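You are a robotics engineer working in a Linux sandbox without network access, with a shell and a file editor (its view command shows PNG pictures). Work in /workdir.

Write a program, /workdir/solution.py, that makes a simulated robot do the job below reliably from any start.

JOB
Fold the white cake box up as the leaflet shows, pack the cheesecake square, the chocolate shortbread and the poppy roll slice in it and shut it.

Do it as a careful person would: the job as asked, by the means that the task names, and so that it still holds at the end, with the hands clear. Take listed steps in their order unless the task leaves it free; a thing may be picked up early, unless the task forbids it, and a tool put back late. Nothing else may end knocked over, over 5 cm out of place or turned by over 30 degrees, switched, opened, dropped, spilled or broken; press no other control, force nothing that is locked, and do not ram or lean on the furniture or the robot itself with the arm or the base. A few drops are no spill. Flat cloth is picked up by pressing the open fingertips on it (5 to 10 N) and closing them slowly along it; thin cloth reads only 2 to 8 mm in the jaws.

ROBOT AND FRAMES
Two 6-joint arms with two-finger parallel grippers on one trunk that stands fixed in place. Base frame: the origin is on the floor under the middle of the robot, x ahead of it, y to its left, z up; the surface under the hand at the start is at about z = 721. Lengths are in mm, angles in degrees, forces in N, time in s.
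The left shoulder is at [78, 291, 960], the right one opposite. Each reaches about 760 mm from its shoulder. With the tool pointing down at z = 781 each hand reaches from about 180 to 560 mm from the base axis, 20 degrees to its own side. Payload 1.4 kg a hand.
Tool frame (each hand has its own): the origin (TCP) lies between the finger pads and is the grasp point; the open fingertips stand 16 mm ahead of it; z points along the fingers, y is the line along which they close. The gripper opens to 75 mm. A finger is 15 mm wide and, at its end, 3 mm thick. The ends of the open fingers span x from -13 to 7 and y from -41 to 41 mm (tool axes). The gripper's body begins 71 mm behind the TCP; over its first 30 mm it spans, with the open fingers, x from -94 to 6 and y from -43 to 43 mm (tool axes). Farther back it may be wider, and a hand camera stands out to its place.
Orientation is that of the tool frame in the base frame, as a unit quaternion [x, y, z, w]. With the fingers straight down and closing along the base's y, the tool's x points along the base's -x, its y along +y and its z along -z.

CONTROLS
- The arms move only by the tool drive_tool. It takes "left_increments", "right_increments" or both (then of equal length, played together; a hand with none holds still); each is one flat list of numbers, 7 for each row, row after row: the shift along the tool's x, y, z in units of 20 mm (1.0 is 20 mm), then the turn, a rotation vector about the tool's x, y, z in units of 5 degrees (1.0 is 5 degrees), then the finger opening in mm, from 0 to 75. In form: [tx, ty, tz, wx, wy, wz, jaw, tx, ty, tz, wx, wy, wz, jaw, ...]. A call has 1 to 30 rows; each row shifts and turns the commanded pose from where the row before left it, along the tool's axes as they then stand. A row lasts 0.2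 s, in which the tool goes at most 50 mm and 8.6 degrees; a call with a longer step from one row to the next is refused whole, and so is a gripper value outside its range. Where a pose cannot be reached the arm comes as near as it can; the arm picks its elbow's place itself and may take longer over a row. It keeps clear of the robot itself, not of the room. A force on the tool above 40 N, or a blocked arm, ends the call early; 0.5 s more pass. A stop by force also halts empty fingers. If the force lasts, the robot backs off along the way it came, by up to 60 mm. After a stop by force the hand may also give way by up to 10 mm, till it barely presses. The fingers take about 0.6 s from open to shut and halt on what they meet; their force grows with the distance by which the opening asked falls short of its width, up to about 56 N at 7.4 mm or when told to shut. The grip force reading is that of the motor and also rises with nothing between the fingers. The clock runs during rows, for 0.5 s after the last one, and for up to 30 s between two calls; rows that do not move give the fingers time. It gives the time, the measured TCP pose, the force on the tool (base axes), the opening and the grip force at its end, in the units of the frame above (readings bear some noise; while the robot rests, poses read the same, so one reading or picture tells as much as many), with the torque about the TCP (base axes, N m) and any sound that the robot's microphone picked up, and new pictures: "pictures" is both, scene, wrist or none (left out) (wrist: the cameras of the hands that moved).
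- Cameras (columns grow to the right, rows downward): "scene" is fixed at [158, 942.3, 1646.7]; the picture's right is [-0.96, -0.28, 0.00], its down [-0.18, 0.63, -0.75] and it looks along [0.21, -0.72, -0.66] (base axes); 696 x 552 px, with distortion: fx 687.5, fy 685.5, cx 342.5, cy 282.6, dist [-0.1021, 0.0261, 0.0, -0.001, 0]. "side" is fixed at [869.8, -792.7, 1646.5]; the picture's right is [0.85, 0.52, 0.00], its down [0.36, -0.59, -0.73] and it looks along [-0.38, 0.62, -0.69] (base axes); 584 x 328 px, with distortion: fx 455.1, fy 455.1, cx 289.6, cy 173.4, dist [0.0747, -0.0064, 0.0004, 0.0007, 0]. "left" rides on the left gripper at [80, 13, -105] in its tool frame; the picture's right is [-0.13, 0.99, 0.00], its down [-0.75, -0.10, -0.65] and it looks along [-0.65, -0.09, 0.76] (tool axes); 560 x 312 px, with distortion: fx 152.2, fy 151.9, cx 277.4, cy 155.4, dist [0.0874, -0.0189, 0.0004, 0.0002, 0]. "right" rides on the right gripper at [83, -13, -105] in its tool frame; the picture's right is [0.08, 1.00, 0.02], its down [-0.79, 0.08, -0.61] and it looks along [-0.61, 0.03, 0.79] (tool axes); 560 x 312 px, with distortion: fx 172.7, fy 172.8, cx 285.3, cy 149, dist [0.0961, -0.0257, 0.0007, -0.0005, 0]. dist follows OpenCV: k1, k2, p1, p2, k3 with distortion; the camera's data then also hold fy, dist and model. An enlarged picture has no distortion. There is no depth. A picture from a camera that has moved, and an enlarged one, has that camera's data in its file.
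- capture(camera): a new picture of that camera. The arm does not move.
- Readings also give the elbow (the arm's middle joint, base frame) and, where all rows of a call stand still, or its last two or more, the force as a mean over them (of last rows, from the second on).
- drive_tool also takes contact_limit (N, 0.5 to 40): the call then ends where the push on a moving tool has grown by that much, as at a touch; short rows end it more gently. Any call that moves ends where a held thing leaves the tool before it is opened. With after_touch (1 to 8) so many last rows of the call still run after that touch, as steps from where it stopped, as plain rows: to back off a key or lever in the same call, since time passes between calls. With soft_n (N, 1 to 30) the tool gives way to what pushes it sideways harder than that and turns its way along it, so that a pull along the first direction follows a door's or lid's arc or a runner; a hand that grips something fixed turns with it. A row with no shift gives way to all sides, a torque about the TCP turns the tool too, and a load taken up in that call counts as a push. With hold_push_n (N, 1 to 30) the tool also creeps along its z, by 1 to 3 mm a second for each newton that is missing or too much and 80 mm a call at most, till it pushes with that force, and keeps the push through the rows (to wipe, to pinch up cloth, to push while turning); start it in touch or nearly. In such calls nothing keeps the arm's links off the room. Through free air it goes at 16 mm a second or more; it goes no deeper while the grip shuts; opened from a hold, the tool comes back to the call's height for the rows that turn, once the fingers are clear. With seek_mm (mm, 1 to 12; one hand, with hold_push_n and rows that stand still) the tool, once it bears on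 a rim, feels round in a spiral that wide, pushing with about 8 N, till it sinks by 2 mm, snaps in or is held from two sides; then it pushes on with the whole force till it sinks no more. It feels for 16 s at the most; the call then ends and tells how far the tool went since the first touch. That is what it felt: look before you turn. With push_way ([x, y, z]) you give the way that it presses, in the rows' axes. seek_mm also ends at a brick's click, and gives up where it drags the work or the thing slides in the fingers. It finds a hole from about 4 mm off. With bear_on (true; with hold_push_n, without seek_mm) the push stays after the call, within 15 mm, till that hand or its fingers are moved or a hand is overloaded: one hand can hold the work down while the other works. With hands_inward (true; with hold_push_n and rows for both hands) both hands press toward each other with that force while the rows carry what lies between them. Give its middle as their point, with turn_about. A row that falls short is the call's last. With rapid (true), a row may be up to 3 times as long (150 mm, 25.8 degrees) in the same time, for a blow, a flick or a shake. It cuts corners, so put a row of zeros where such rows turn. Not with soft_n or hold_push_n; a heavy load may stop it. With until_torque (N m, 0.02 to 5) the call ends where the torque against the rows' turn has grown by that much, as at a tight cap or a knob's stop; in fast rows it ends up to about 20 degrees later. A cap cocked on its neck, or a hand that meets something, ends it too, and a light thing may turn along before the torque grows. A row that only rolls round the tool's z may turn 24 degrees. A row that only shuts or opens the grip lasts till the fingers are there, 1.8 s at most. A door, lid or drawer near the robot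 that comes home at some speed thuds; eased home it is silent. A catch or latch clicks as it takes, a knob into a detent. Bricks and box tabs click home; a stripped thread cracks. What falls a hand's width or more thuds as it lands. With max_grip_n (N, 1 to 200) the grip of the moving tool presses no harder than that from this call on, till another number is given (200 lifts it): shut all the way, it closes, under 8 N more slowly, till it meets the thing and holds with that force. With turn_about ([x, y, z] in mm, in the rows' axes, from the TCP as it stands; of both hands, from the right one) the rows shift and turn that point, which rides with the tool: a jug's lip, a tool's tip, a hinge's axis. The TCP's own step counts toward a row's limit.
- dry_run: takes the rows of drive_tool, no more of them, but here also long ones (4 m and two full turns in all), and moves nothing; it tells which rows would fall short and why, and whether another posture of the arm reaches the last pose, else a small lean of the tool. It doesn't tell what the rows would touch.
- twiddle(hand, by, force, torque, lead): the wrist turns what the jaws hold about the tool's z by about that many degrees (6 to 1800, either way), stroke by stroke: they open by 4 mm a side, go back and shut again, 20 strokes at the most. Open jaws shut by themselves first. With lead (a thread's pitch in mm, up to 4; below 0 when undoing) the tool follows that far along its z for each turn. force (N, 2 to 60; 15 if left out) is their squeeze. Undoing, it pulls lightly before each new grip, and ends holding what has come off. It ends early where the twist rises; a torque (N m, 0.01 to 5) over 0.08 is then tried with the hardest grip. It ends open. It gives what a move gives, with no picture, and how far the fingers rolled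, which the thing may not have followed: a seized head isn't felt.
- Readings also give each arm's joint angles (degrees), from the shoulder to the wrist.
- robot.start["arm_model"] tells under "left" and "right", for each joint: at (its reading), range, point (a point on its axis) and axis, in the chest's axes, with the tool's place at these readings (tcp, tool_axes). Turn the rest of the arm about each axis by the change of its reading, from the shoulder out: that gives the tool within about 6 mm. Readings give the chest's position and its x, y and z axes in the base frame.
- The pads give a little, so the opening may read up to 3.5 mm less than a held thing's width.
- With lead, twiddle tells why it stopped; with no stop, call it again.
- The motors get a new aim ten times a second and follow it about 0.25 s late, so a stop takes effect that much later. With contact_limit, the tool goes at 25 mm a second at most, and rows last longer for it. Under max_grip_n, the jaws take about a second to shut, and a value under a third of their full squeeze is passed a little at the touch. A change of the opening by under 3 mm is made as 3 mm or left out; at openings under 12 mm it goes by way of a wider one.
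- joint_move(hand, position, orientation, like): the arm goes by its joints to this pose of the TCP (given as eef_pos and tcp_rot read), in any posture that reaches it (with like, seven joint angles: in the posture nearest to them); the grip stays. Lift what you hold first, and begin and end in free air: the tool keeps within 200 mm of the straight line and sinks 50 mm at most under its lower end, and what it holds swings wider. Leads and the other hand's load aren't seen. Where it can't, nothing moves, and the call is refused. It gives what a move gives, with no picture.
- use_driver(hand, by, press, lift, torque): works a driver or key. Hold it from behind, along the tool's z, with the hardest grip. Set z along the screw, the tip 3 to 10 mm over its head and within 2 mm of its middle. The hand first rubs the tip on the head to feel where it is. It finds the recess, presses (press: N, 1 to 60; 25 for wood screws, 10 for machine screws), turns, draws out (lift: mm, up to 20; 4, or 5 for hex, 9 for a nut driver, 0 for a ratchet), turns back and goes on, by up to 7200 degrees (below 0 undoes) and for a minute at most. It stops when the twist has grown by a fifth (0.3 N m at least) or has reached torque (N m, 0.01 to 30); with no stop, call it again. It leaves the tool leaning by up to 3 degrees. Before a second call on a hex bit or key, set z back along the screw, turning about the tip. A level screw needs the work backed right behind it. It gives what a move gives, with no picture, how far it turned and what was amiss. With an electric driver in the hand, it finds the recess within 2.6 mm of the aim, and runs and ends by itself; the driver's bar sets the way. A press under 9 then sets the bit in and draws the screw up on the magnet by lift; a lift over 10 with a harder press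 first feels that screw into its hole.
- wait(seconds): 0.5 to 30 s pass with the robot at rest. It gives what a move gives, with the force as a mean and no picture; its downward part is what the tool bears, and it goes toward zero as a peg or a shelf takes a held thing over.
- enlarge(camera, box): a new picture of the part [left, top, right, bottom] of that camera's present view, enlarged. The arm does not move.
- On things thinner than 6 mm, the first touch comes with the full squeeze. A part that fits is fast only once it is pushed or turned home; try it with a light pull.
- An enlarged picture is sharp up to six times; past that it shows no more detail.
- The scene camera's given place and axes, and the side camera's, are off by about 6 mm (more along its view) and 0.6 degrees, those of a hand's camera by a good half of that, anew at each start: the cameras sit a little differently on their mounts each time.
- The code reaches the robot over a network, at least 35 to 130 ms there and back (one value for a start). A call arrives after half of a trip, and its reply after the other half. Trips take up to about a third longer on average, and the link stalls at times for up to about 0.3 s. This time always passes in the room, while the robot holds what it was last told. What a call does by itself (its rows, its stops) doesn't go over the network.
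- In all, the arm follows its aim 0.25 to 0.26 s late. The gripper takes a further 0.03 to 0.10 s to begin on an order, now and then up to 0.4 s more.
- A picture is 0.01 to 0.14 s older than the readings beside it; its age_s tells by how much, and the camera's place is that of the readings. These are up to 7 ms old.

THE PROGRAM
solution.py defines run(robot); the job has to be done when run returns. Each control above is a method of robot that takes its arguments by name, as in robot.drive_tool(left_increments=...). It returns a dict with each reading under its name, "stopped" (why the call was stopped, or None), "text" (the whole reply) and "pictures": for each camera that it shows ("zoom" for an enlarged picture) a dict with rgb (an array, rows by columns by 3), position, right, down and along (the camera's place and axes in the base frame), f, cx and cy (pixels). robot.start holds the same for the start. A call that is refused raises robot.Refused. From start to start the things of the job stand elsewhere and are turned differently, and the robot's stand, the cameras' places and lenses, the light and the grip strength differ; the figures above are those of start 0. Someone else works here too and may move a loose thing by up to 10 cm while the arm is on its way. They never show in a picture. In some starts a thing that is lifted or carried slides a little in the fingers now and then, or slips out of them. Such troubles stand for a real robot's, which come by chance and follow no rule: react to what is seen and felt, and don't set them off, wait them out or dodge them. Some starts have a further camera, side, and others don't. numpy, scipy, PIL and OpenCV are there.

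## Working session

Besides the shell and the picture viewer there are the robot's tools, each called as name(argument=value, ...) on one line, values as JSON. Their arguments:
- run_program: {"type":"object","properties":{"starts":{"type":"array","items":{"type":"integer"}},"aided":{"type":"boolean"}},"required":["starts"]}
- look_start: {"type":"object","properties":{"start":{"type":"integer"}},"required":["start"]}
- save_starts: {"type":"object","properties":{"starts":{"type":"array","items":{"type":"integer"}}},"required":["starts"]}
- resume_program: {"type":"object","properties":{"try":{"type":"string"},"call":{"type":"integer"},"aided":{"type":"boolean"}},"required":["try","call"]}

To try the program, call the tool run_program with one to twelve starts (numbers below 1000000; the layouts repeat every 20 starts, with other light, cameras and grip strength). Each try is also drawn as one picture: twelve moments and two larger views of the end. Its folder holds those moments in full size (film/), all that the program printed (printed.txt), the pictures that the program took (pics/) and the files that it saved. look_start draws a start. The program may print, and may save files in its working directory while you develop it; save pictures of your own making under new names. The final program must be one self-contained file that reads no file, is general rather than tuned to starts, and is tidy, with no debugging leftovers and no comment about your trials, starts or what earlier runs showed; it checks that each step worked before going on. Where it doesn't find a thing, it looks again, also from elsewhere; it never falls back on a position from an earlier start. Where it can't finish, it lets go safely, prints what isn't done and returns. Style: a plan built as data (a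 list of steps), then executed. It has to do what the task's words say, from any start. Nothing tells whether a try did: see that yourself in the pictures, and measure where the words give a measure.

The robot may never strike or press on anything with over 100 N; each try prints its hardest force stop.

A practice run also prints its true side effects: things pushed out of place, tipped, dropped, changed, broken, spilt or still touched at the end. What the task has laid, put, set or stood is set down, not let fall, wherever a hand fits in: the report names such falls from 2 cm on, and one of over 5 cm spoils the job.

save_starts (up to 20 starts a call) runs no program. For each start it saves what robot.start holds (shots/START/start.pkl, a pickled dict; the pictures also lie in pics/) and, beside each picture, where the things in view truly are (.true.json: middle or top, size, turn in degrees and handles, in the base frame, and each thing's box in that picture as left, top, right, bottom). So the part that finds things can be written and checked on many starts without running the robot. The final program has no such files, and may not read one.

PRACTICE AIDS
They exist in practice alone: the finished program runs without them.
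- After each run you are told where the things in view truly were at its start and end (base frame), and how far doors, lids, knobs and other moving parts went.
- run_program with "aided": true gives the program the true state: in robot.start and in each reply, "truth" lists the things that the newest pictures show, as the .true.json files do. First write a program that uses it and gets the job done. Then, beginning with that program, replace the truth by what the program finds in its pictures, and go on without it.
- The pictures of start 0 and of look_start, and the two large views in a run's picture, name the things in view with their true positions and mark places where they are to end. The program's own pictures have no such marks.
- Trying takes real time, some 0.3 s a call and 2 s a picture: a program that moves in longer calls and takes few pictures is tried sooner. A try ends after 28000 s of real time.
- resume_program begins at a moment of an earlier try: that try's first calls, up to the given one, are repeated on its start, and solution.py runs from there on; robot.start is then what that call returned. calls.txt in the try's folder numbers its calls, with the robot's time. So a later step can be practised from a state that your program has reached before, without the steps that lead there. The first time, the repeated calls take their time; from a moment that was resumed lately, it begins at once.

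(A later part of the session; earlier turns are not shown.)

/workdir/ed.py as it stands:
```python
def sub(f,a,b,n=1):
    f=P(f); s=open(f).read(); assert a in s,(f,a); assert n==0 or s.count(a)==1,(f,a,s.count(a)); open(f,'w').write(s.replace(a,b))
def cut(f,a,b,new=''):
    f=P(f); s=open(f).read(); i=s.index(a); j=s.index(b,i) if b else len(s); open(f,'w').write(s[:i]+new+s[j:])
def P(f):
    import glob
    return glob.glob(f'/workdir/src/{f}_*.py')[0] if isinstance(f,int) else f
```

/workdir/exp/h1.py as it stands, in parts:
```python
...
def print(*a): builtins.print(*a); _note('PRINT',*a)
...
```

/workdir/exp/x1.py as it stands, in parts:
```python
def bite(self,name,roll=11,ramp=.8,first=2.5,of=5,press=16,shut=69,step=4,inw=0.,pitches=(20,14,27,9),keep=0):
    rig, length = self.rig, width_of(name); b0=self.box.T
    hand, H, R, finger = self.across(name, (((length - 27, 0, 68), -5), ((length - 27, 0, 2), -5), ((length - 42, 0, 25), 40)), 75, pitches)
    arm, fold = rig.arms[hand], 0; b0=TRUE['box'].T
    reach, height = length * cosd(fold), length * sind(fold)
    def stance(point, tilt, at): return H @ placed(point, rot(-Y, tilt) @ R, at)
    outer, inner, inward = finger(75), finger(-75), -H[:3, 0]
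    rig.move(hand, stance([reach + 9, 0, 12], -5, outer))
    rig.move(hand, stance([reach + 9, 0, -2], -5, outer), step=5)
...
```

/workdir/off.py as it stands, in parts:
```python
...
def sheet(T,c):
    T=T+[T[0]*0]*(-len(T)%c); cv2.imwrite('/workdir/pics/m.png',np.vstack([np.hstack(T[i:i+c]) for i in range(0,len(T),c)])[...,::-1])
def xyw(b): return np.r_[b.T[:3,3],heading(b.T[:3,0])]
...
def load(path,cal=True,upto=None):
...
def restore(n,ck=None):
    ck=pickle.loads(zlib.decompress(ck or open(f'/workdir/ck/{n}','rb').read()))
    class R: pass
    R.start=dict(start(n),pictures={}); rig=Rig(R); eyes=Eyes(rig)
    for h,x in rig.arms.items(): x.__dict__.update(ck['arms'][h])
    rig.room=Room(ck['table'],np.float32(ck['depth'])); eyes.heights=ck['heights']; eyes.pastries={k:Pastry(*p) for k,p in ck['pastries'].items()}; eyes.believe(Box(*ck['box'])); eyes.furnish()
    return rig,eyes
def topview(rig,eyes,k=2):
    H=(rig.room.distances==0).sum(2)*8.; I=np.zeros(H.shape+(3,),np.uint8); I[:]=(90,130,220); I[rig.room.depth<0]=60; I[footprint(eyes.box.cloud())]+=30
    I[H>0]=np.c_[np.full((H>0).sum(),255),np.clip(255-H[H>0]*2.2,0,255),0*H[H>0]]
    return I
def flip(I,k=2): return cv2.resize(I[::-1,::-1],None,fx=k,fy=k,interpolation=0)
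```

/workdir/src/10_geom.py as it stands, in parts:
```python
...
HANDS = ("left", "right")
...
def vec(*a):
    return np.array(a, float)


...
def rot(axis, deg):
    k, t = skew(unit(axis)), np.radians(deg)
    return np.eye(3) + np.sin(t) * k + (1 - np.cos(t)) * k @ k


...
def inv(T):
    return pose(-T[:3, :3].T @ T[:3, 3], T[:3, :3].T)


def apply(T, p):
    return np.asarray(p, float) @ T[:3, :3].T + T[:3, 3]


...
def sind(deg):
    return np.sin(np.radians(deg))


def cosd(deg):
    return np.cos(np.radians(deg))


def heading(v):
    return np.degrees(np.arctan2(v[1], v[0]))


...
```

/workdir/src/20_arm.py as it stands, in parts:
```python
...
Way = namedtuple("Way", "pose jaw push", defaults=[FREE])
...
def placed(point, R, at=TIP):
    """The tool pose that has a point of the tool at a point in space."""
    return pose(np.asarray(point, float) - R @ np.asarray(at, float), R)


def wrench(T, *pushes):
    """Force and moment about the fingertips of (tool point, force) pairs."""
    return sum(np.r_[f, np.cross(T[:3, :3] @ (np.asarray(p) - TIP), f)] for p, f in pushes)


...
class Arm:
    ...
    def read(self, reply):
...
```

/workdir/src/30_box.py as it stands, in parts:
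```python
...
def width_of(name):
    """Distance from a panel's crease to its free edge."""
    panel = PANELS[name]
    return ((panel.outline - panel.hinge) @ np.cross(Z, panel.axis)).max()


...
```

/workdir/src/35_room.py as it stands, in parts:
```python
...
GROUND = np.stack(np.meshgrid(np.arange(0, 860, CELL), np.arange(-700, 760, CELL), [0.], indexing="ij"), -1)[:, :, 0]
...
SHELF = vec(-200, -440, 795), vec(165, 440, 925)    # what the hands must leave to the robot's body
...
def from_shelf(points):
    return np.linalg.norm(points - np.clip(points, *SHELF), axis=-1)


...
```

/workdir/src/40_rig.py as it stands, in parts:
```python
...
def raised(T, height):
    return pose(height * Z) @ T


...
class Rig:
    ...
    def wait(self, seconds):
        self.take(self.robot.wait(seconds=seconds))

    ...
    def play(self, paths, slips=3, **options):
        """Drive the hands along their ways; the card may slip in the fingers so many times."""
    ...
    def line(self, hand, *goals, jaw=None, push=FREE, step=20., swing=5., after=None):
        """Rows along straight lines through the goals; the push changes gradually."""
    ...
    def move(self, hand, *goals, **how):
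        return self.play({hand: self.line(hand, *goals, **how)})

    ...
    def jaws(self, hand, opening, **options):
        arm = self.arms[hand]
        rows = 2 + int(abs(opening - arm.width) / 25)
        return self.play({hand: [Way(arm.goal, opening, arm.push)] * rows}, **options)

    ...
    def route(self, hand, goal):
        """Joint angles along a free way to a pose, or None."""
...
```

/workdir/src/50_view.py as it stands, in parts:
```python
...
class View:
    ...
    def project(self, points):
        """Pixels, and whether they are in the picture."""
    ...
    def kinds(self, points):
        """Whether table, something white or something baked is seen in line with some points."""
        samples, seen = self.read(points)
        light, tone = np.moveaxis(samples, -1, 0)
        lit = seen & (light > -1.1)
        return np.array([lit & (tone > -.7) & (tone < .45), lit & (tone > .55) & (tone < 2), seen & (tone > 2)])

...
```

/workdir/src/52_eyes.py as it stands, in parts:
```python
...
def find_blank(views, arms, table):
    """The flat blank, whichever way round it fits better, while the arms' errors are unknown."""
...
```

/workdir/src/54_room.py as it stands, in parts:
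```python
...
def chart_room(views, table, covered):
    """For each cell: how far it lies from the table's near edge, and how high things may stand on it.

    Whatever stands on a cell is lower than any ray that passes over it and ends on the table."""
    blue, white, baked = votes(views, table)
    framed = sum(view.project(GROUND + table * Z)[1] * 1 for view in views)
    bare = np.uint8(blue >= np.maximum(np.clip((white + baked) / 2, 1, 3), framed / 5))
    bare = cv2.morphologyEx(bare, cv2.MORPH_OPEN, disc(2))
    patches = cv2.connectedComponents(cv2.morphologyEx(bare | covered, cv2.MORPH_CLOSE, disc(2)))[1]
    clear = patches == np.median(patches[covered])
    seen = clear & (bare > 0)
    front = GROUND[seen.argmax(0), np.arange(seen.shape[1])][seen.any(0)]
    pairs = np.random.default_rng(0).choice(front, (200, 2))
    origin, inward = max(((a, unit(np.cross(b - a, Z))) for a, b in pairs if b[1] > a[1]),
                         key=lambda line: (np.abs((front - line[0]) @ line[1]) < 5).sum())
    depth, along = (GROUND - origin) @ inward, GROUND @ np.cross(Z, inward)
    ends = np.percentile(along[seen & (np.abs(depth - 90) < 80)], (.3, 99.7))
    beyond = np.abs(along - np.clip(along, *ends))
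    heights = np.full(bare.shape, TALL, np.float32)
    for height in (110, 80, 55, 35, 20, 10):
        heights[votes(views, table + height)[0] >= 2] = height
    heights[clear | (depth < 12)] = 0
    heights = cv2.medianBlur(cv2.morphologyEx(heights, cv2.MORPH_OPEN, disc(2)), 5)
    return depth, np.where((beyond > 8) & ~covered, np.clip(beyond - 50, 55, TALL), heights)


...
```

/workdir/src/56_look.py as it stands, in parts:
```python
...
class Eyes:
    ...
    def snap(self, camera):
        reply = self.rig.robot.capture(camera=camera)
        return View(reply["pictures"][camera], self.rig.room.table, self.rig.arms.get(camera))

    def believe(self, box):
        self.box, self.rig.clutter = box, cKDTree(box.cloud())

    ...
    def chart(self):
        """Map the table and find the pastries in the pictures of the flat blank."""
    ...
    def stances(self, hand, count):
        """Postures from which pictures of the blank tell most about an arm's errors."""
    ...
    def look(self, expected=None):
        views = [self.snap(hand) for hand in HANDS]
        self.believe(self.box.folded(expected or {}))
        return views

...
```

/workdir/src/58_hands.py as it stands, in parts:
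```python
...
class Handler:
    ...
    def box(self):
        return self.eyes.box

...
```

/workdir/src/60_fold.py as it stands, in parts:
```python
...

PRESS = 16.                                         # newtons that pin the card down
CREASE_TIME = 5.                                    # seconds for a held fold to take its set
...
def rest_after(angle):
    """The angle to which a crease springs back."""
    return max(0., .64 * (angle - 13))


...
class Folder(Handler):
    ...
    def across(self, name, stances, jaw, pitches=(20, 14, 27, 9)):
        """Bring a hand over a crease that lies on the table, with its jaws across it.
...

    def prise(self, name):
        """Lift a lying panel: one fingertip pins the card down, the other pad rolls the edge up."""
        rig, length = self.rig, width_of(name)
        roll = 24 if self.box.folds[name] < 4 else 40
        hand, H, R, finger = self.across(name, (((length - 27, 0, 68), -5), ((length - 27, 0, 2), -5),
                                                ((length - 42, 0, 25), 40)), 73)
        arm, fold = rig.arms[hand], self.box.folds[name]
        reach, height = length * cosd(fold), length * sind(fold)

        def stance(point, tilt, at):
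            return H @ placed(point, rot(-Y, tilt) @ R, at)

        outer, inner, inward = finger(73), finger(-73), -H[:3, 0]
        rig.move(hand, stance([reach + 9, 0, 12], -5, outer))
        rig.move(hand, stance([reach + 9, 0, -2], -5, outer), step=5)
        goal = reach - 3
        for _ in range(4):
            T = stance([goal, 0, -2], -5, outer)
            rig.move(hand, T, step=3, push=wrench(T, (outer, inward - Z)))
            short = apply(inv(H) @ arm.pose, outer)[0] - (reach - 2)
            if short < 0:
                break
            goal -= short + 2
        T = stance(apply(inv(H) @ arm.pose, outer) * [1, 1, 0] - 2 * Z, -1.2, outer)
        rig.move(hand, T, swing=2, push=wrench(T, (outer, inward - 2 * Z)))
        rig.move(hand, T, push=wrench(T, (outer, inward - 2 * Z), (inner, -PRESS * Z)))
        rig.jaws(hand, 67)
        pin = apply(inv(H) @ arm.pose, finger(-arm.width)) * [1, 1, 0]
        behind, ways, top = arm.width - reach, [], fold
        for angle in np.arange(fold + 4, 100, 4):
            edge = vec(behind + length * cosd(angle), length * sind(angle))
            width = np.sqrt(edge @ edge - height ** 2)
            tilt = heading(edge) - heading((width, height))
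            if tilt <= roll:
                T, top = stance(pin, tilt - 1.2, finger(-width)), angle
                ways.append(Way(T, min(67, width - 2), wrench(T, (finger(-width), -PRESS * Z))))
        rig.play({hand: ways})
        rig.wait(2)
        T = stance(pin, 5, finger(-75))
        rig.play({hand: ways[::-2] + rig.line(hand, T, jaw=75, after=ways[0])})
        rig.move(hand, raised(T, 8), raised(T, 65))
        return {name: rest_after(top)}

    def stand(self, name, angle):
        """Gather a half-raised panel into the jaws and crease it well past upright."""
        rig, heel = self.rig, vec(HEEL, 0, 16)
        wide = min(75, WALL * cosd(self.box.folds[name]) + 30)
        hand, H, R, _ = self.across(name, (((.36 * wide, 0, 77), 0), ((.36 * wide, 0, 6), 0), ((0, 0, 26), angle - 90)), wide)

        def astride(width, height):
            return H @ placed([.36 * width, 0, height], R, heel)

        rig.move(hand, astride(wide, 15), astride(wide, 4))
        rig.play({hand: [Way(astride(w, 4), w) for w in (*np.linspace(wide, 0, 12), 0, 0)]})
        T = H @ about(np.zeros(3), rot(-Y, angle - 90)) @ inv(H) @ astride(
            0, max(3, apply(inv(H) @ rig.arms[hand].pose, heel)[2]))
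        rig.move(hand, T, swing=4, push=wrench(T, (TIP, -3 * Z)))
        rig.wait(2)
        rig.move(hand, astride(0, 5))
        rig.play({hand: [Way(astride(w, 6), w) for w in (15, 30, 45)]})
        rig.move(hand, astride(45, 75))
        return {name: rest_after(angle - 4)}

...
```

```bash
cd /workdir && sed -i 's/of=5,press=16,shut=69,step=4,inw=0.,pitches=(20,14,27,9),keep=0/of=8,press=13,shut=69,step=4,inw=0.,pitches=(20,14,27,9),keep=1/' exp/x1.py && X=x1 ./mk 'true=1,N=5,V=[dict(shut=68),dict(step=7),dict(of=11,press=10),dict(of=4,press=17,step=7),dict(first=4),dict(of=8,press=18),dict(pitches=(12,9))]' 051 35
```

```text
(no output)
```

resume_program(try="051_start33", call=35, aided=true)

```text
start 33: the program ran to its end; ended at 1795 s after 919 calls; force stops 0; side effects: none; picture: runs/055_start33/film.png
truly, at the start (base frame, mm): white cake box middle [345.0, 120.0, 721.0], turned 155.0 degrees; cheesecake square middle [375.0, -227.0, 733.0], turned -51.0 degrees; white cake box inside top [344.0, 119.0, 722.0], turned 155.0 degrees; chocolate shortbread middle [541.0, -11.0, 733.0], turned -112.0 degrees; poppy roll slice middle [590.0, 154.0, 731.0], turned -14.0 degrees; white cake box left lid wing middle [340.0, -134.0, 721.0], turned to 0.0 degrees (shut 90.0, open 0.0); white cake box lid middle [248.0, -87.0, 721.0], turned to 0.0 degrees (shut 90.0, open 0.0); white cake box left back ear middle [397.0, -32.0, 721.0], turned to 0.0 degrees (shut 90.0, open 0.0); white cake box right side middle [244.0, 167.0, 721.0], turned to 0.0 degrees (shut 90.0, open 0.0); white cake box back wall middle [296.0, 15.0, 721.0], turned to -0.0 degrees (shut 90.0, open 0.0); white cake box lid flap middle [203.0, -184.0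, 721.0], turned to 0.0 degrees (shut 90.0, open 0.0); white cake box right back ear middle [195.0, 63.0, 721.0], turned to 0.0 degrees (shut 90.0, open 0.0); white cake box front wall middle [394.0, 224.0, 721.0], turned to -0.0 degrees (shut 90.0, open 0.0); white cake box left side middle [446.0, 72.0, 721.0], turned to -0.0 degrees (shut 90.0, open 0.0); white cake box right front ear middle [293.0, 273.0, 721.0], turned to -0.0 degrees (shut 90.0, open 0.0); white cake box right lid wing middle [153.0, -46.0, 721.0], turned to 0.0 degrees (shut 90.0, open 0.0)
truly, at the end (base frame, mm): white cake box middle [357.0, 205.0, 721.0], turned 171.0 degrees; cheesecake square middle [375.0, -227.0, 733.0], turned -51.0 degrees; white cake box inside top [357.0, 204.0, 722.0], turned 171.0 degrees; chocolate shortbread middle [541.0, -11.0, 733.0], turned -112.0 degrees; poppy roll slice middle [590.0, 154.0, 731.0], turned -14.0 degrees; white cake box left side middle [468.0, 188.0, 725.0], turned to 7.0 degrees (shut 90.0, open 0.0); white cake box left front ear middle [485.0, 303.0, 725.0], turned to -0.0 degrees (shut 90.0, open 0.0); white cake box front wall middle [374.0, 320.0, 722.0], turned to 0.1 degrees (shut 90.0, open 0.0); white cake box left back ear middle [450.0, 75.0, 725.0], turned to 0.0 degrees (shut 90.0, open 0.0); white cake box wall top middle [379.0, 348.0, 722.0], turned to 0.0 degrees (shut 90.0, open 0.0); white cake box inner wall middle [383.0, 375.0, 722.0], turned to -0.0 degrees (shut 90.0, open 0.0); white cake box back wall middle [339.0, 91.0, 722.0], turned to 0.0 degrees (shut 90.0, open 0.0); white cake box right side middle [246.0, 222.0, 722.0], turned to 0.8 degrees (shut 90.0, open 0.0); white cake box right front ear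 middle [264.0, 337.0, 722.0], turned to 0.1 degrees (shut 90.0, open 0.0); fork middle [115.0, -506.0, 767.0], turned -14.0 degrees; white cake box right back ear middle [229.0, 108.0, 722.0], turned to 0.2 degrees (shut 90.0, open 0.0)
truly, parts that move: white cake box left lid wing turns from 90 (shut) to 0 (open) degrees: 0 at the start, 0 to 0 on the way, 0 at the end; white cake box lid turns from 90 (shut) to 0 (open) degrees: 0 at the start, -0.1 to 0 on the way, -0 at the end; white cake box left back ear turns from 90 (shut) to 0 (open) degrees: 0 at the start, 0 to 0.1 on the way, 0 at the end; white cake box right side turns from 90 (shut) to 0 (open) degrees: 0 at the start, 0 to 13.6 on the way, 0.8 at the end; white cake box back wall turns from 90 (shut) to 0 (open) degrees: -0 at the start, -0 to 0.2 on the way, 0 at the end; white cake box lid flap turns from 90 (shut) to 0 (open) degrees: 0 at the start, 0 to 0 on the way, 0 at the end; white cake box right back ear turns from 90 (shut) to 0 (open) degrees: 0 at the start, 0 to 0.3 on the way, 0.2 at the end; white cake box front wall turns from 90 (shut) to 0 (open) degrees: -0 at the start, -0 to 0.2 on the way, 0.1 at the end
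```

```bash
cd /workdir && grep -E "BITE|END" $(./last)/log.txt | cut -c1-200
```

```text
BITE 0 f +70/10/10,d7/8 +70/10/9,d5/6 +70/10/8,d4/6 +70/10/9,d6/10 +70/10/7,d6/13
BITE 0 n +70/10/10,d6/6 +70/9/8,d3/4 +68/4/7,d2/2 +70/8/12,d4/3 -68/5/0,d24/23
BITE 1 f +70/8/8,d5/6 +71/10/8,d3/4 +71/10/8,d6/9 +71/12/7,d3/6 +71/9/7,d5/10
BITE 1 n +71/10/8,d7/7 +70/6/8,d3/4 -70/6/0,d3/4 -70/7/0,d10/10 -70/5/0,d7/7
BITE 2 f +71/10/9,d3/4 +71/11/10,d2/4 +71/11/9,d6/10 +71/10/8,d7/12 +71/10/8,d6/9
BITE 2 n +71/9/9,d4/4 +70/4/6,d2/2 +70/3/7,d5/5 -69/3/0,d8/6 -70/3/0,d5/6
BITE 3 f +71/10/8,d5/6 +71/11/7,d4/5 +70/8/7,d9/13 +71/10/8,d7/10 +71/8/6,d6/13
BITE 3 n +71/10/8,d6/6 +71/9/8,d7/7 -70/5/0,d4/3 +70/5/7,d4/4 -70/5/0,d13/10
BITE 4 f +71/11/10,d5/8 +71/9/8,d2/5 +71/10/8,d7/13 +71/8/9,d4/8 +71/9/8,d7/12
BITE 4 n +71/10/7,d5/4 +70/6/8,d3/3 +69/3/7,d5/4 -70/5/0,d3/4 -70/4/0,d5/6
BITE 5 f +71/13/11,d2/3 +71/13/11,d5/7 +71/12/11,d9/14 +71/12/10,d7/12 +71/12/10,d5/11
BITE 5 n +70/6/11,d3/3 +69/3/11,d3/5 +70/6/10,d5/3 +70/4/9,d5/5 -70/5/0,d5/5
BITE 6 f -71/10/0,d6/6 +71/10/8,d4/8 +71/10/9,d8/12 +71/8/8,d7/12 +70/8/8,d7/12
BITE 6 n +70/4/8,d4/5 +69/3/8,d5/5 +69/3/7,d4/2 +70/6/7,d16/15 -70/5/0,d5/5
END 954 box[357,205,721]y-9t0 sF=7 sN=1  t1794 cpu17
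```

```bash
cd /workdir && grep -E "chosen" $(./last)/log.txt | cut -c1-60 | awk 'NR%2==1' | uniq -c; grep -E "chosen" $(./last)/log.txt | cut -c1-60 | awk 'NR%2==0' | uniq -c; ls -la --time-style=full-iso runs/054_start33/log.txt runs/055_start33/log.txt solution.py
```

```text
      5 chosen [('left', (-0.35, 1, 20))]
      1 chosen [('left', (-0.7, 1, 20))]
      1 chosen [('left', (-0.7, 1, 12))]
      6 chosen [('left', (-0.7, 1, 20))]
      1 chosen [('left', (-0.7, 1, 12))]
      1 chosen [('left', (-0.7, 1, 14))]
      1 chosen [('left', (0, 1, 20))]
      1 chosen [('left', (-0.35, 1, 20))]
      3 chosen [('left', (-0.7, 1, 20))]
      1 chosen [('left', (-0.7, 1, 12))]
      1 chosen [('left', (-0.7, -1, 27))]
      2 chosen [('left', (0, 1, 20))]
      1 chosen [('left', (0.35, 1, 20))]
      1 chosen [('left', (0, 1, 27))]
      1 chosen [('left', (0.7, 1, 20))]
      1 chosen [('left', (0.7, 1, 12))]
      1 chosen [('left', (0.35, 1, 20))]
      2 chosen [('left', (0, 1, 20))]
      2 chosen [('left', (0.35, 1, 20))]
      1 chosen [('left', (0, 1, 20))]
      1 chosen [('left', (0.7, 1, 12))]
      6 chosen [('left', (0, 1, 20))]
      1 chosen [('left', (0, 1, 12))]
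      6 chosen [('left', (0, 1, 20))]
      1 chosen [('left', (0, 1, 12))]
      6 chosen [('left', (0, 1, 20))]
      1 chosen [('left', (0, 1, 12))]
      6 chosen [('left', (0, 1, 20))]
      1 chosen [('left', (0, 1, 12))]
      1 chosen [('left', (0, -1, 20))]
      5 chosen [('left', (0, 1, 20))]
      1 chosen [('left', (0, 1, 12))]
-rw-r--r-- 1 agent agent  19500 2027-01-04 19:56:23.492000518 +0000 runs/054_start33/log.txt
-rw-r--r-- 1 agent agent  46294 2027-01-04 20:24:42.996062634 +0000 runs/055_start33/log.txt
-rw-r--r-- 1 agent agent 251769 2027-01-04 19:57:04.786059113 +0000 solution.py
```

```bash
cd /workdir
cat > t.py <<'EOF'
exec(open('/workdir/ed.py').read())
cut(60,"    def prise(self, name):","    def stand(self",'''    def prise(self, name):
        """Lift a lying panel: one fingertip pins the card down, the other pad rolls the edge up."""
        rig, length = self.rig, width_of(name)
        roll = 24 if self.box.folds[name] < 4 else 40
        hand, H, R, finger = self.across(name, (((length - 28, 0, 68), -5), ((length - 28, 0, 2), -5),
                                                ((length - 42, 0, 25), 40)), 75)
        arm, fold = rig.arms[hand], self.box.folds[name]
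        reach, height = length * cosd(fold), length * sind(fold)

        def stance(point, tilt, at):
            return H @ placed(point, rot(-Y, tilt) @ R, at)

        outer, inner, inward = finger(75), finger(-75), -H[:3, 0]
        rig.move(hand, stance([reach + 9, 0, 12], -5, outer))
        rig.move(hand, stance([reach + 9, 0, -2], -5, outer), step=5)
        goal = reach - 3
        for _ in range(4):
            T = stance([goal, 0, -2], -5, outer)
            rig.move(hand, T, step=3, push=wrench(T, (outer, inward - Z)))
            short = apply(inv(H) @ arm.pose, outer)[0] - (reach - 2)
            if short < 0:
                break
            goal -= short + 2
        T = stance(apply(inv(H) @ arm.pose, outer) * [1, 1, 0] - 2 * Z, -1.2, outer)
        rig.move(hand, T, swing=2, push=wrench(T, (outer, -3 * Z)))
        rig.move(hand, raised(T, -1.5), push=wrench(T, (outer, -PRESS / 3 * Z), (inner, -PRESS * 2 / 3 * Z)))
        rig.jaws(hand, 68.5)
        pin = apply(inv(H) @ arm.pose, finger(-arm.width)) * [1, 1, 0] - 2 * Z
        behind, ways, top = arm.width - reach, [], fold
        for angle in np.arange(fold + 4, 100, 4):
            edge = vec(behind + length * cosd(angle), length * sind(angle))
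            width = np.sqrt(edge @ edge - height ** 2)
            tilt = heading(edge) - heading((width, height))
            if tilt <= roll:
                T, top = stance(pin, tilt - 1.2, finger(-width)), angle
                squeeze = min(3.3 + .8 * len(ways), 6)
                ways.append(Way(T, min(68.5, width - squeeze), wrench(T, (finger(-width), -PRESS * Z))))
        rig.play({hand: ways})
        rig.wait(2)
        caught = arm.grip > 2
        T = stance(pin * [1, 1, 0], 5, finger(-75))
        rig.play({hand: ways[::-2] + rig.line(hand, T, jaw=75, after=ways[0])})
        rig.move(hand, raised(T, 8), raised(T, 65))
        return {name: rest_after(top) if caught else fold}

''')
sub(60,"PRESS = 16. ","PRESS = 22. ")
EOF
python3 t.py
cat > t.py <<'EOF'
from off import *
d=load('runs/051_start33',True,18)
rig,eyes=restore(13,d.cks[35]); eyes.views=d.views[:8]
for v in eyes.views:
    if v.arm: v.arm=rig.arms[v.arm.name]
print([ (v.arm and v.arm.name[0], v.n) for v in d.views])
for h in HANDS:
    a=rig.arms[h]; print(h,a.goal[:3,3],a.errors)
    S=list(eyes.stances(h,10)); print(len(S),[rig.route(h,T) is not None for T in S])
EOF
python3 t.py
```

```text
[(None, 0), ('r', 0), ('l', 0), (None, 0), ('r', 3), ('r', 5), ('l', 7), ('l', 9), ('l', 11), ('l', 13), ('l', 15), ('l', 17), ('l', 19), ('l', 22), ('l', 24), ('l', 26), ('l', 28), ('l', 31)]
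left [258.7 343.5 928.4] [-0.9 -0.9 -0.3  0.4  0.1  0.2 -1.6  1.  -0.9 -0.2 -0.2 -0.   0.1  0.1  0.4 -1.2]
10 [True, True, True, True, True, True, True, True, True, True]
right [ 257.2 -340.1  927.1] [ 0.9 -0.9 -0.2 -1.3  0.6 -1.9  0.7  1.9 -1.5 -0.4 -0.6 -0.1  0.1  0.   0.4 -0.4]
10 [True, True, True, True, True, True, True, True, True, True]
```

```bash
cd /workdir && cat > t.py <<'EOF'
from off import *
d=load('runs/051_start33',False,18)
rig,eyes=restore(13,d.cks[35]); eyes.views=d.views[:8]; I0=topview(rig,eyes)
for v in eyes.views:
    if v.arm: v.arm=rig.arms[v.arm.name]
eyes.believe(find_blank(eyes.views,list(rig.arms.values()),721.)); eyes.chart(); print(xyw(eyes.box),list(eyes.pastries))
for h in HANDS:
    a=rig.arms[h]; print(h,a.errors)
    S=list(eyes.stances(h,10)); print(len(S),[rig.route(h,T) is not None for T in S])
sheet([flip(I0),flip(topview(rig,eyes))],2)
EOF
python3 t.py; head -40 runs/051_start33/log.txt | cut -c1-120 | tail -22
```

```text
[344.7 121.  722.6 -24.4] ['cheesecake square', 'chocolate shortbread', 'poppy roll slice']
left [-0.6 -0.8  0.1  0.5 -0.1  0.7 -2.2 -0.3 -0.5 -0.2 -0.7 -0.   0.1  0.   0.3 -0.4]
10 [True, True, True, True, True, True, True, True, True, True]
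right [ 0.6 -0.8 -0.3 -1.2  0.6 -2.3  1.1  0.3 -1.4 -0.4 -0.6 -0.1  0.1  0.   0.4 -0.4]
0 []
  look#67 box[333,124,722]y-24t0 
#67 prise the far side off the table cpu9
merit 12.0
chosen [('left', (0, 1, 20))]
  look#83 box[326,126,721]y-23t0 sF=2 
#83 prise the far side off the table cpu9
merit 12.0
chosen [('left', (0, 1, 20))]
  look#99 box[319,128,721]y-22t0 sF=9 
#99 prise the far side off the table cpu10
merit 12.0
chosen [('left', (0, 1, 20))]
  look#115 box[312,130,722]y-22t0 sF=27 
#115 stand the far side up cpu10
merit 12.0
chosen [('left', (0, 1, 20))]
  look#127 box[310,138,722]y-21t0 sF=70 
#127 crease the far side square cpu10
merit 12.0
chosen [('left', (0, -1, 0))]
  look#140 box[308,140,721]y-21t0 sF=88 feF=-7 beF=-7 
END 140 box[308,140,721]y-21t0 sF=88 feF=-7 beF=-7  t222 cpu10
```

View /workdir/pics/m.png

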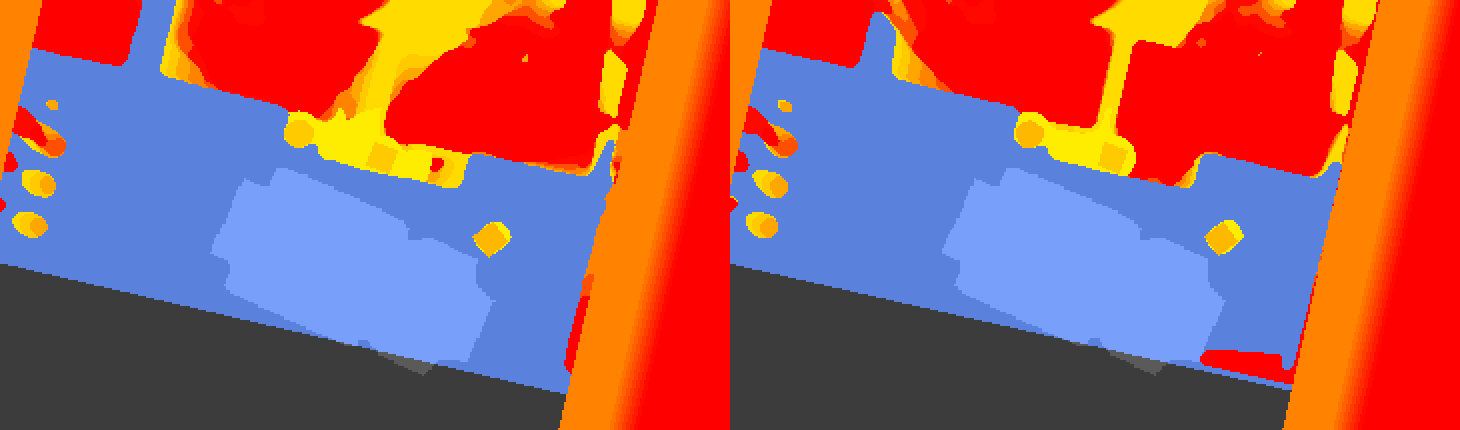

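```bash
cd /workdir && cat > t.py <<'EOF'
from off import *
d=load('runs/051_start33',True,18)
P=np.array([[145,y,722.] for y in (-260,-300,-340,-380)]+[[200,-450,722],[160,-445,722]])
for v in d.views[:8]: print(v.arm and v.arm.name[0], v.kinds(P).T@[1,2,4], v.project(P)[1]*1, v.read(P)[0][:,0],v.read(P)[0][:,1])
T=[]
for i in (0,4,5):
    v=d.views[i]; I=v.rgb.copy()
    for p in v.project(P)[0]: cv2.circle(I,tuple(np.int32(p)),3,(255,0,0),-1)
    T.append(cv2.resize(I,(560,312)))
sheet(T,3)
EOF
python3 t.py
```

```text
None [0 0 0 1 2 2] [1 1 1 1 1 1] [-2.7 -2.  -1.5 -0.4 -0.3 -0.2] [0.7 0.6 1.  0.3 1.1 1.1]
r [0 0 0 0 0 0] [0 0 0 0 0 0] [-0.  -0.1 -0.3  0.1  0.1  0.1] [-0.  -0.1  1.3  0.8  0.8  0.8]
l [0 0 0 0 0 0] [0 0 0 0 0 0] [-0.1 -0.1 -0.1 -0.1 -0.1 -0.1] [-0.  0.  0.  0. -0.  0.]
None [0 0 2 2 2 0] [1 1 1 1 1 1] [-1.7 -1.6 -0.5 -0.1  0.1 -1.6] [0.8 0.9 1.1 1.  0.9 0.9]
r [0 0 0 0 0 0] [0 0 0 0 0 0] [-0.1 -0.1 -0.3 -0.5 -0.1 -0.1] [-0.2 -0.1 -0.2  1.5  1.1  1.1]
r [0 0 0 0 0 0] [0 0 0 0 0 0] [-2.2 -0.9 -0.2 -0.2 -0.4 -1.1] [ 0.9 -0.  -0.2 -0.3  0.9  1.6]
l [0 0 0 0 0 0] [0 0 0 0 0 0] [-0.2 -1.2 -1.3 -1.3 -0.8 -0.2] [-0.2  0.2  0.5  0.4  1.5 -0.1]
l [0 0 0 0 2 0] [1 0 0 0 1 0] [-1.3 -1.3 -1.2 -1.2 -0.5 -0.5] [1.  1.  1.  1.1 1.4 1.4]
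```

View /workdir/pics/m.png

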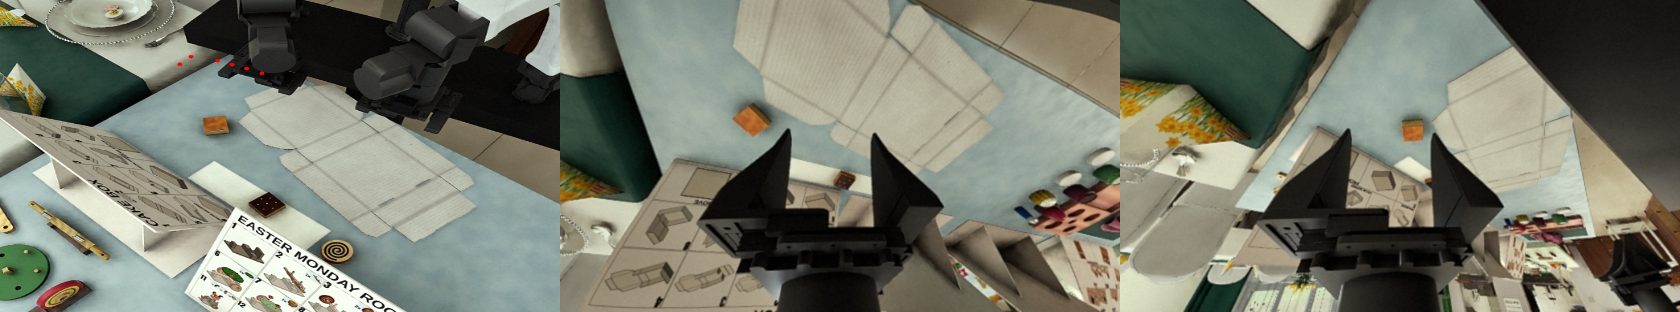

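```bash
cd /workdir && cat > t.py <<'EOF'
exec(open('/workdir/ed.py').read())
sub(54,"    heights[clear | (depth < 12)] = 0\n","    under_arms = (from_shelf(GROUND + SHELF[0][2] * Z) < 70) & (white + baked < 4)\n    heights[clear | under_arms | (depth < 12)] = 0\n")
EOF
python3 t.py; ./mk 'true=1,calls=620' && python3 mock.py 0 2>&1 | tail -2 | cut -c1-200; cat mock.py mall.py mkck.py
```

```text
Stopped, since it does not stay as it should. Not done: prise the far side off the table; stand the far side up; crease the far side square; prise the near side off the table; stand the near side up; 
calls 68 sim 119 cpu 1
"""usage: python3 mock.py [start]  -- runs solution.py against an ideal robot; folds are faked by FAKE hooks"""
import sys,pickle,copy,time,os,numpy as np
G={}
exec(compile(open('/workdir/solution.py').read(),'solution.py','exec'),G)
globals().update({k:G[k] for k in ('pose','turn','Arm','Rotation','HANDS','JOINTS')})
class Refused(Exception): pass
class Mock:
    Refused=Refused
    def __init__(s,n):
        s.start=pickle.load(open(f'/workdir/shots/{n}/start.pkl','rb')); s.r=dict(s.start)
        s.a={h:Arm(s.start,h) for h in HANDS}; s.T={h:s.a[h].reading for h in HANDS}; s.w={h:75 for h in HANDS}; s.t=0; s.n=0
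    def rep(s):
        s.n+=1
        for h in HANDS:
            q=np.zeros(7); q[JOINTS]=np.degrees(s.a[h].ik(s.T[h])[0])
            s.r.update({h+'_eef_pos':s.T[h][:3,3],h+'_tcp_rot':Rotation.from_matrix(s.T[h][:3,:3]).as_quat(),h+'_joint angles':q,h+'_width':s.w[h]})
        s.r['time']=s.t; s.r['truth']=[]; s.r['heard']='click'
        return dict(s.r)
    def drive_tool(s,**a):
        for h in HANDS:
            R=np.reshape(a.get(h+'_increments',[]),(-1,7)); assert len(R)<=30
            for r in R:
                assert np.linalg.norm(r[:3])<=2.5 and np.linalg.norm(r[3:6])<=1.72 and 0<=r[6]<=75
                s.T[h]=s.T[h]@pose(r[:3]*20,turn(np.radians(r[3:6]*5))); s.w[h]=r[6]
            s.t+=.2*len(R)
        s.t+=.5
        return s.rep()
    def joint_move(s,hand,position,orientation,**a): s.T[hand]=pose(position,Rotation.from_quat(orientation).as_matrix()); return s.rep()
    def wait(s,seconds): s.t+=seconds; return s.rep()
    def capture(s,**a): return s.rep()
    def enlarge(s,**a): return s.rep()
if __name__=='__main__':
    m=Mock(int(sys.argv[1]) if len(sys.argv)>1 else 12); G['MOCK'].append(1); t=time.time()
    if not G['CK']: G['MOCK'].append(open(f'/workdir/ck/{sys.argv[1]}','rb').read())
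    G['run'](m); print('calls',m.n,'sim',round(m.t),'cpu',round(time.time()-t))
import subprocess,sys,re,os
from concurrent.futures import ThreadPoolExecutor
def one(n):
    os.makedirs(f'/tmp/m{n}',exist_ok=True)
    r=subprocess.run(['python3','/workdir/mock.py',n],cwd=f'/tmp/m{n}',capture_output=True,text=True,env=dict(os.environ,OMP_NUM_THREADS='1',OPENBLAS_NUM_THREADS='1'))
    o=n+': '; st=''
    for l in open(f'/tmp/m{n}/log.txt'):
        w=l.split()
        if l[0]=='#': st=w[1][:3]+''.join(x[0].upper() for x in w[3:5])
        elif w[0]=='move': o+=f"{st}:{w[1]}>{w[2]}{''.join(w[3:]).replace('.',',')} "
        elif w[0]=='merit' and float(w[1])<8: o+=f'{st}={w[1]} '
        elif w[0]=='pack': o+=f'p{w[1][0]}{w[2]}/{w[3]} '
        elif w[0]=='PRINT' and w[1]=='Trouble': o+=st+'!'+l.split(':')[1].strip()[:25]+' '
    return o+r.stdout.strip().split('\n')[-1]+r.stderr[-300:]
for s in ThreadPoolExecutor(2).map(one,sys.argv[1:] or sorted(os.listdir('/workdir/ck'),key=int)): print(s[:600],flush=True)
# post-survey checkpoints for mock from survey runs
exec(open('off.py').read()); import zlib,os
os.makedirs('ck',exist_ok=True)
for p in sys.argv[1:]:
    n=int(p.rstrip('/').split('start')[1])%20; d=load(p,upto=28)
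    class R: start=dict(d.start,pictures={})
    rig=Rig(R); eyes=Eyes(rig); eyes.views=d.views
    for h in HANDS: rig.arms[h].errors=d.errors[h]
    box=Box(*pickle.loads(zlib.decompress(d.cks[sorted(d.cks)[1]]))['box']) if hasattr(d,'cks') else Box(*d.box)
    eyes.believe(fit(d.views,box,{},(12,8,5,3,2))[0]); eyes.chart()
    open(f'ck/{n}','wb').write(zlib.compress(pickle.dumps(dict(stage=1,n=0,G=np.eye(4),arms={h:x.__dict__ for h,x in rig.arms.items()},table=rig.room.table,depth=rig.room.depth,box=(eyes.box.T,eyes.box.folds),true=(eyes.box.T,eyes.box.folds),pastries={k:tuple(p) for k,p in eyes.pastries.items()},heights=eyes.heights))))
    print(n,[(k[:3],int(np.linalg.norm((q.foot-d.true[k]['centre'])[:2]))) for k,q in eyes.pastries.items()])
```

```bash
cd /workdir && sed -i "s/h+'_width':s.w\[h\]})/h+'_width':s.w[h],h+'_grasp_force':5})/" mock.py && cat > t.py <<'EOF'
exec(open('/workdir/ed.py').read())
sub(56,"views = [self.snap(hand) for hand in HANDS]\n        self.believe(self.box.folded","views = [self.snap(camera) for camera in (*HANDS, \"scene\")]\n        self.believe(self.box.folded")
EOF
python3 t.py; ./mk 'true=1,calls=750' && python3 mall.py 0 3 | cut -c1-300
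```

```text
0: pl24/24 pl24/8 pr20/20 calls 366 sim 769 cpu 10
3: raiBW:3.0>11.6[323,183,5,] pl20/20 pacCS:3.2>11.8[370,130,-0,] pr8/8 pr28/28 calls 380 sim 793 cpu 14
```

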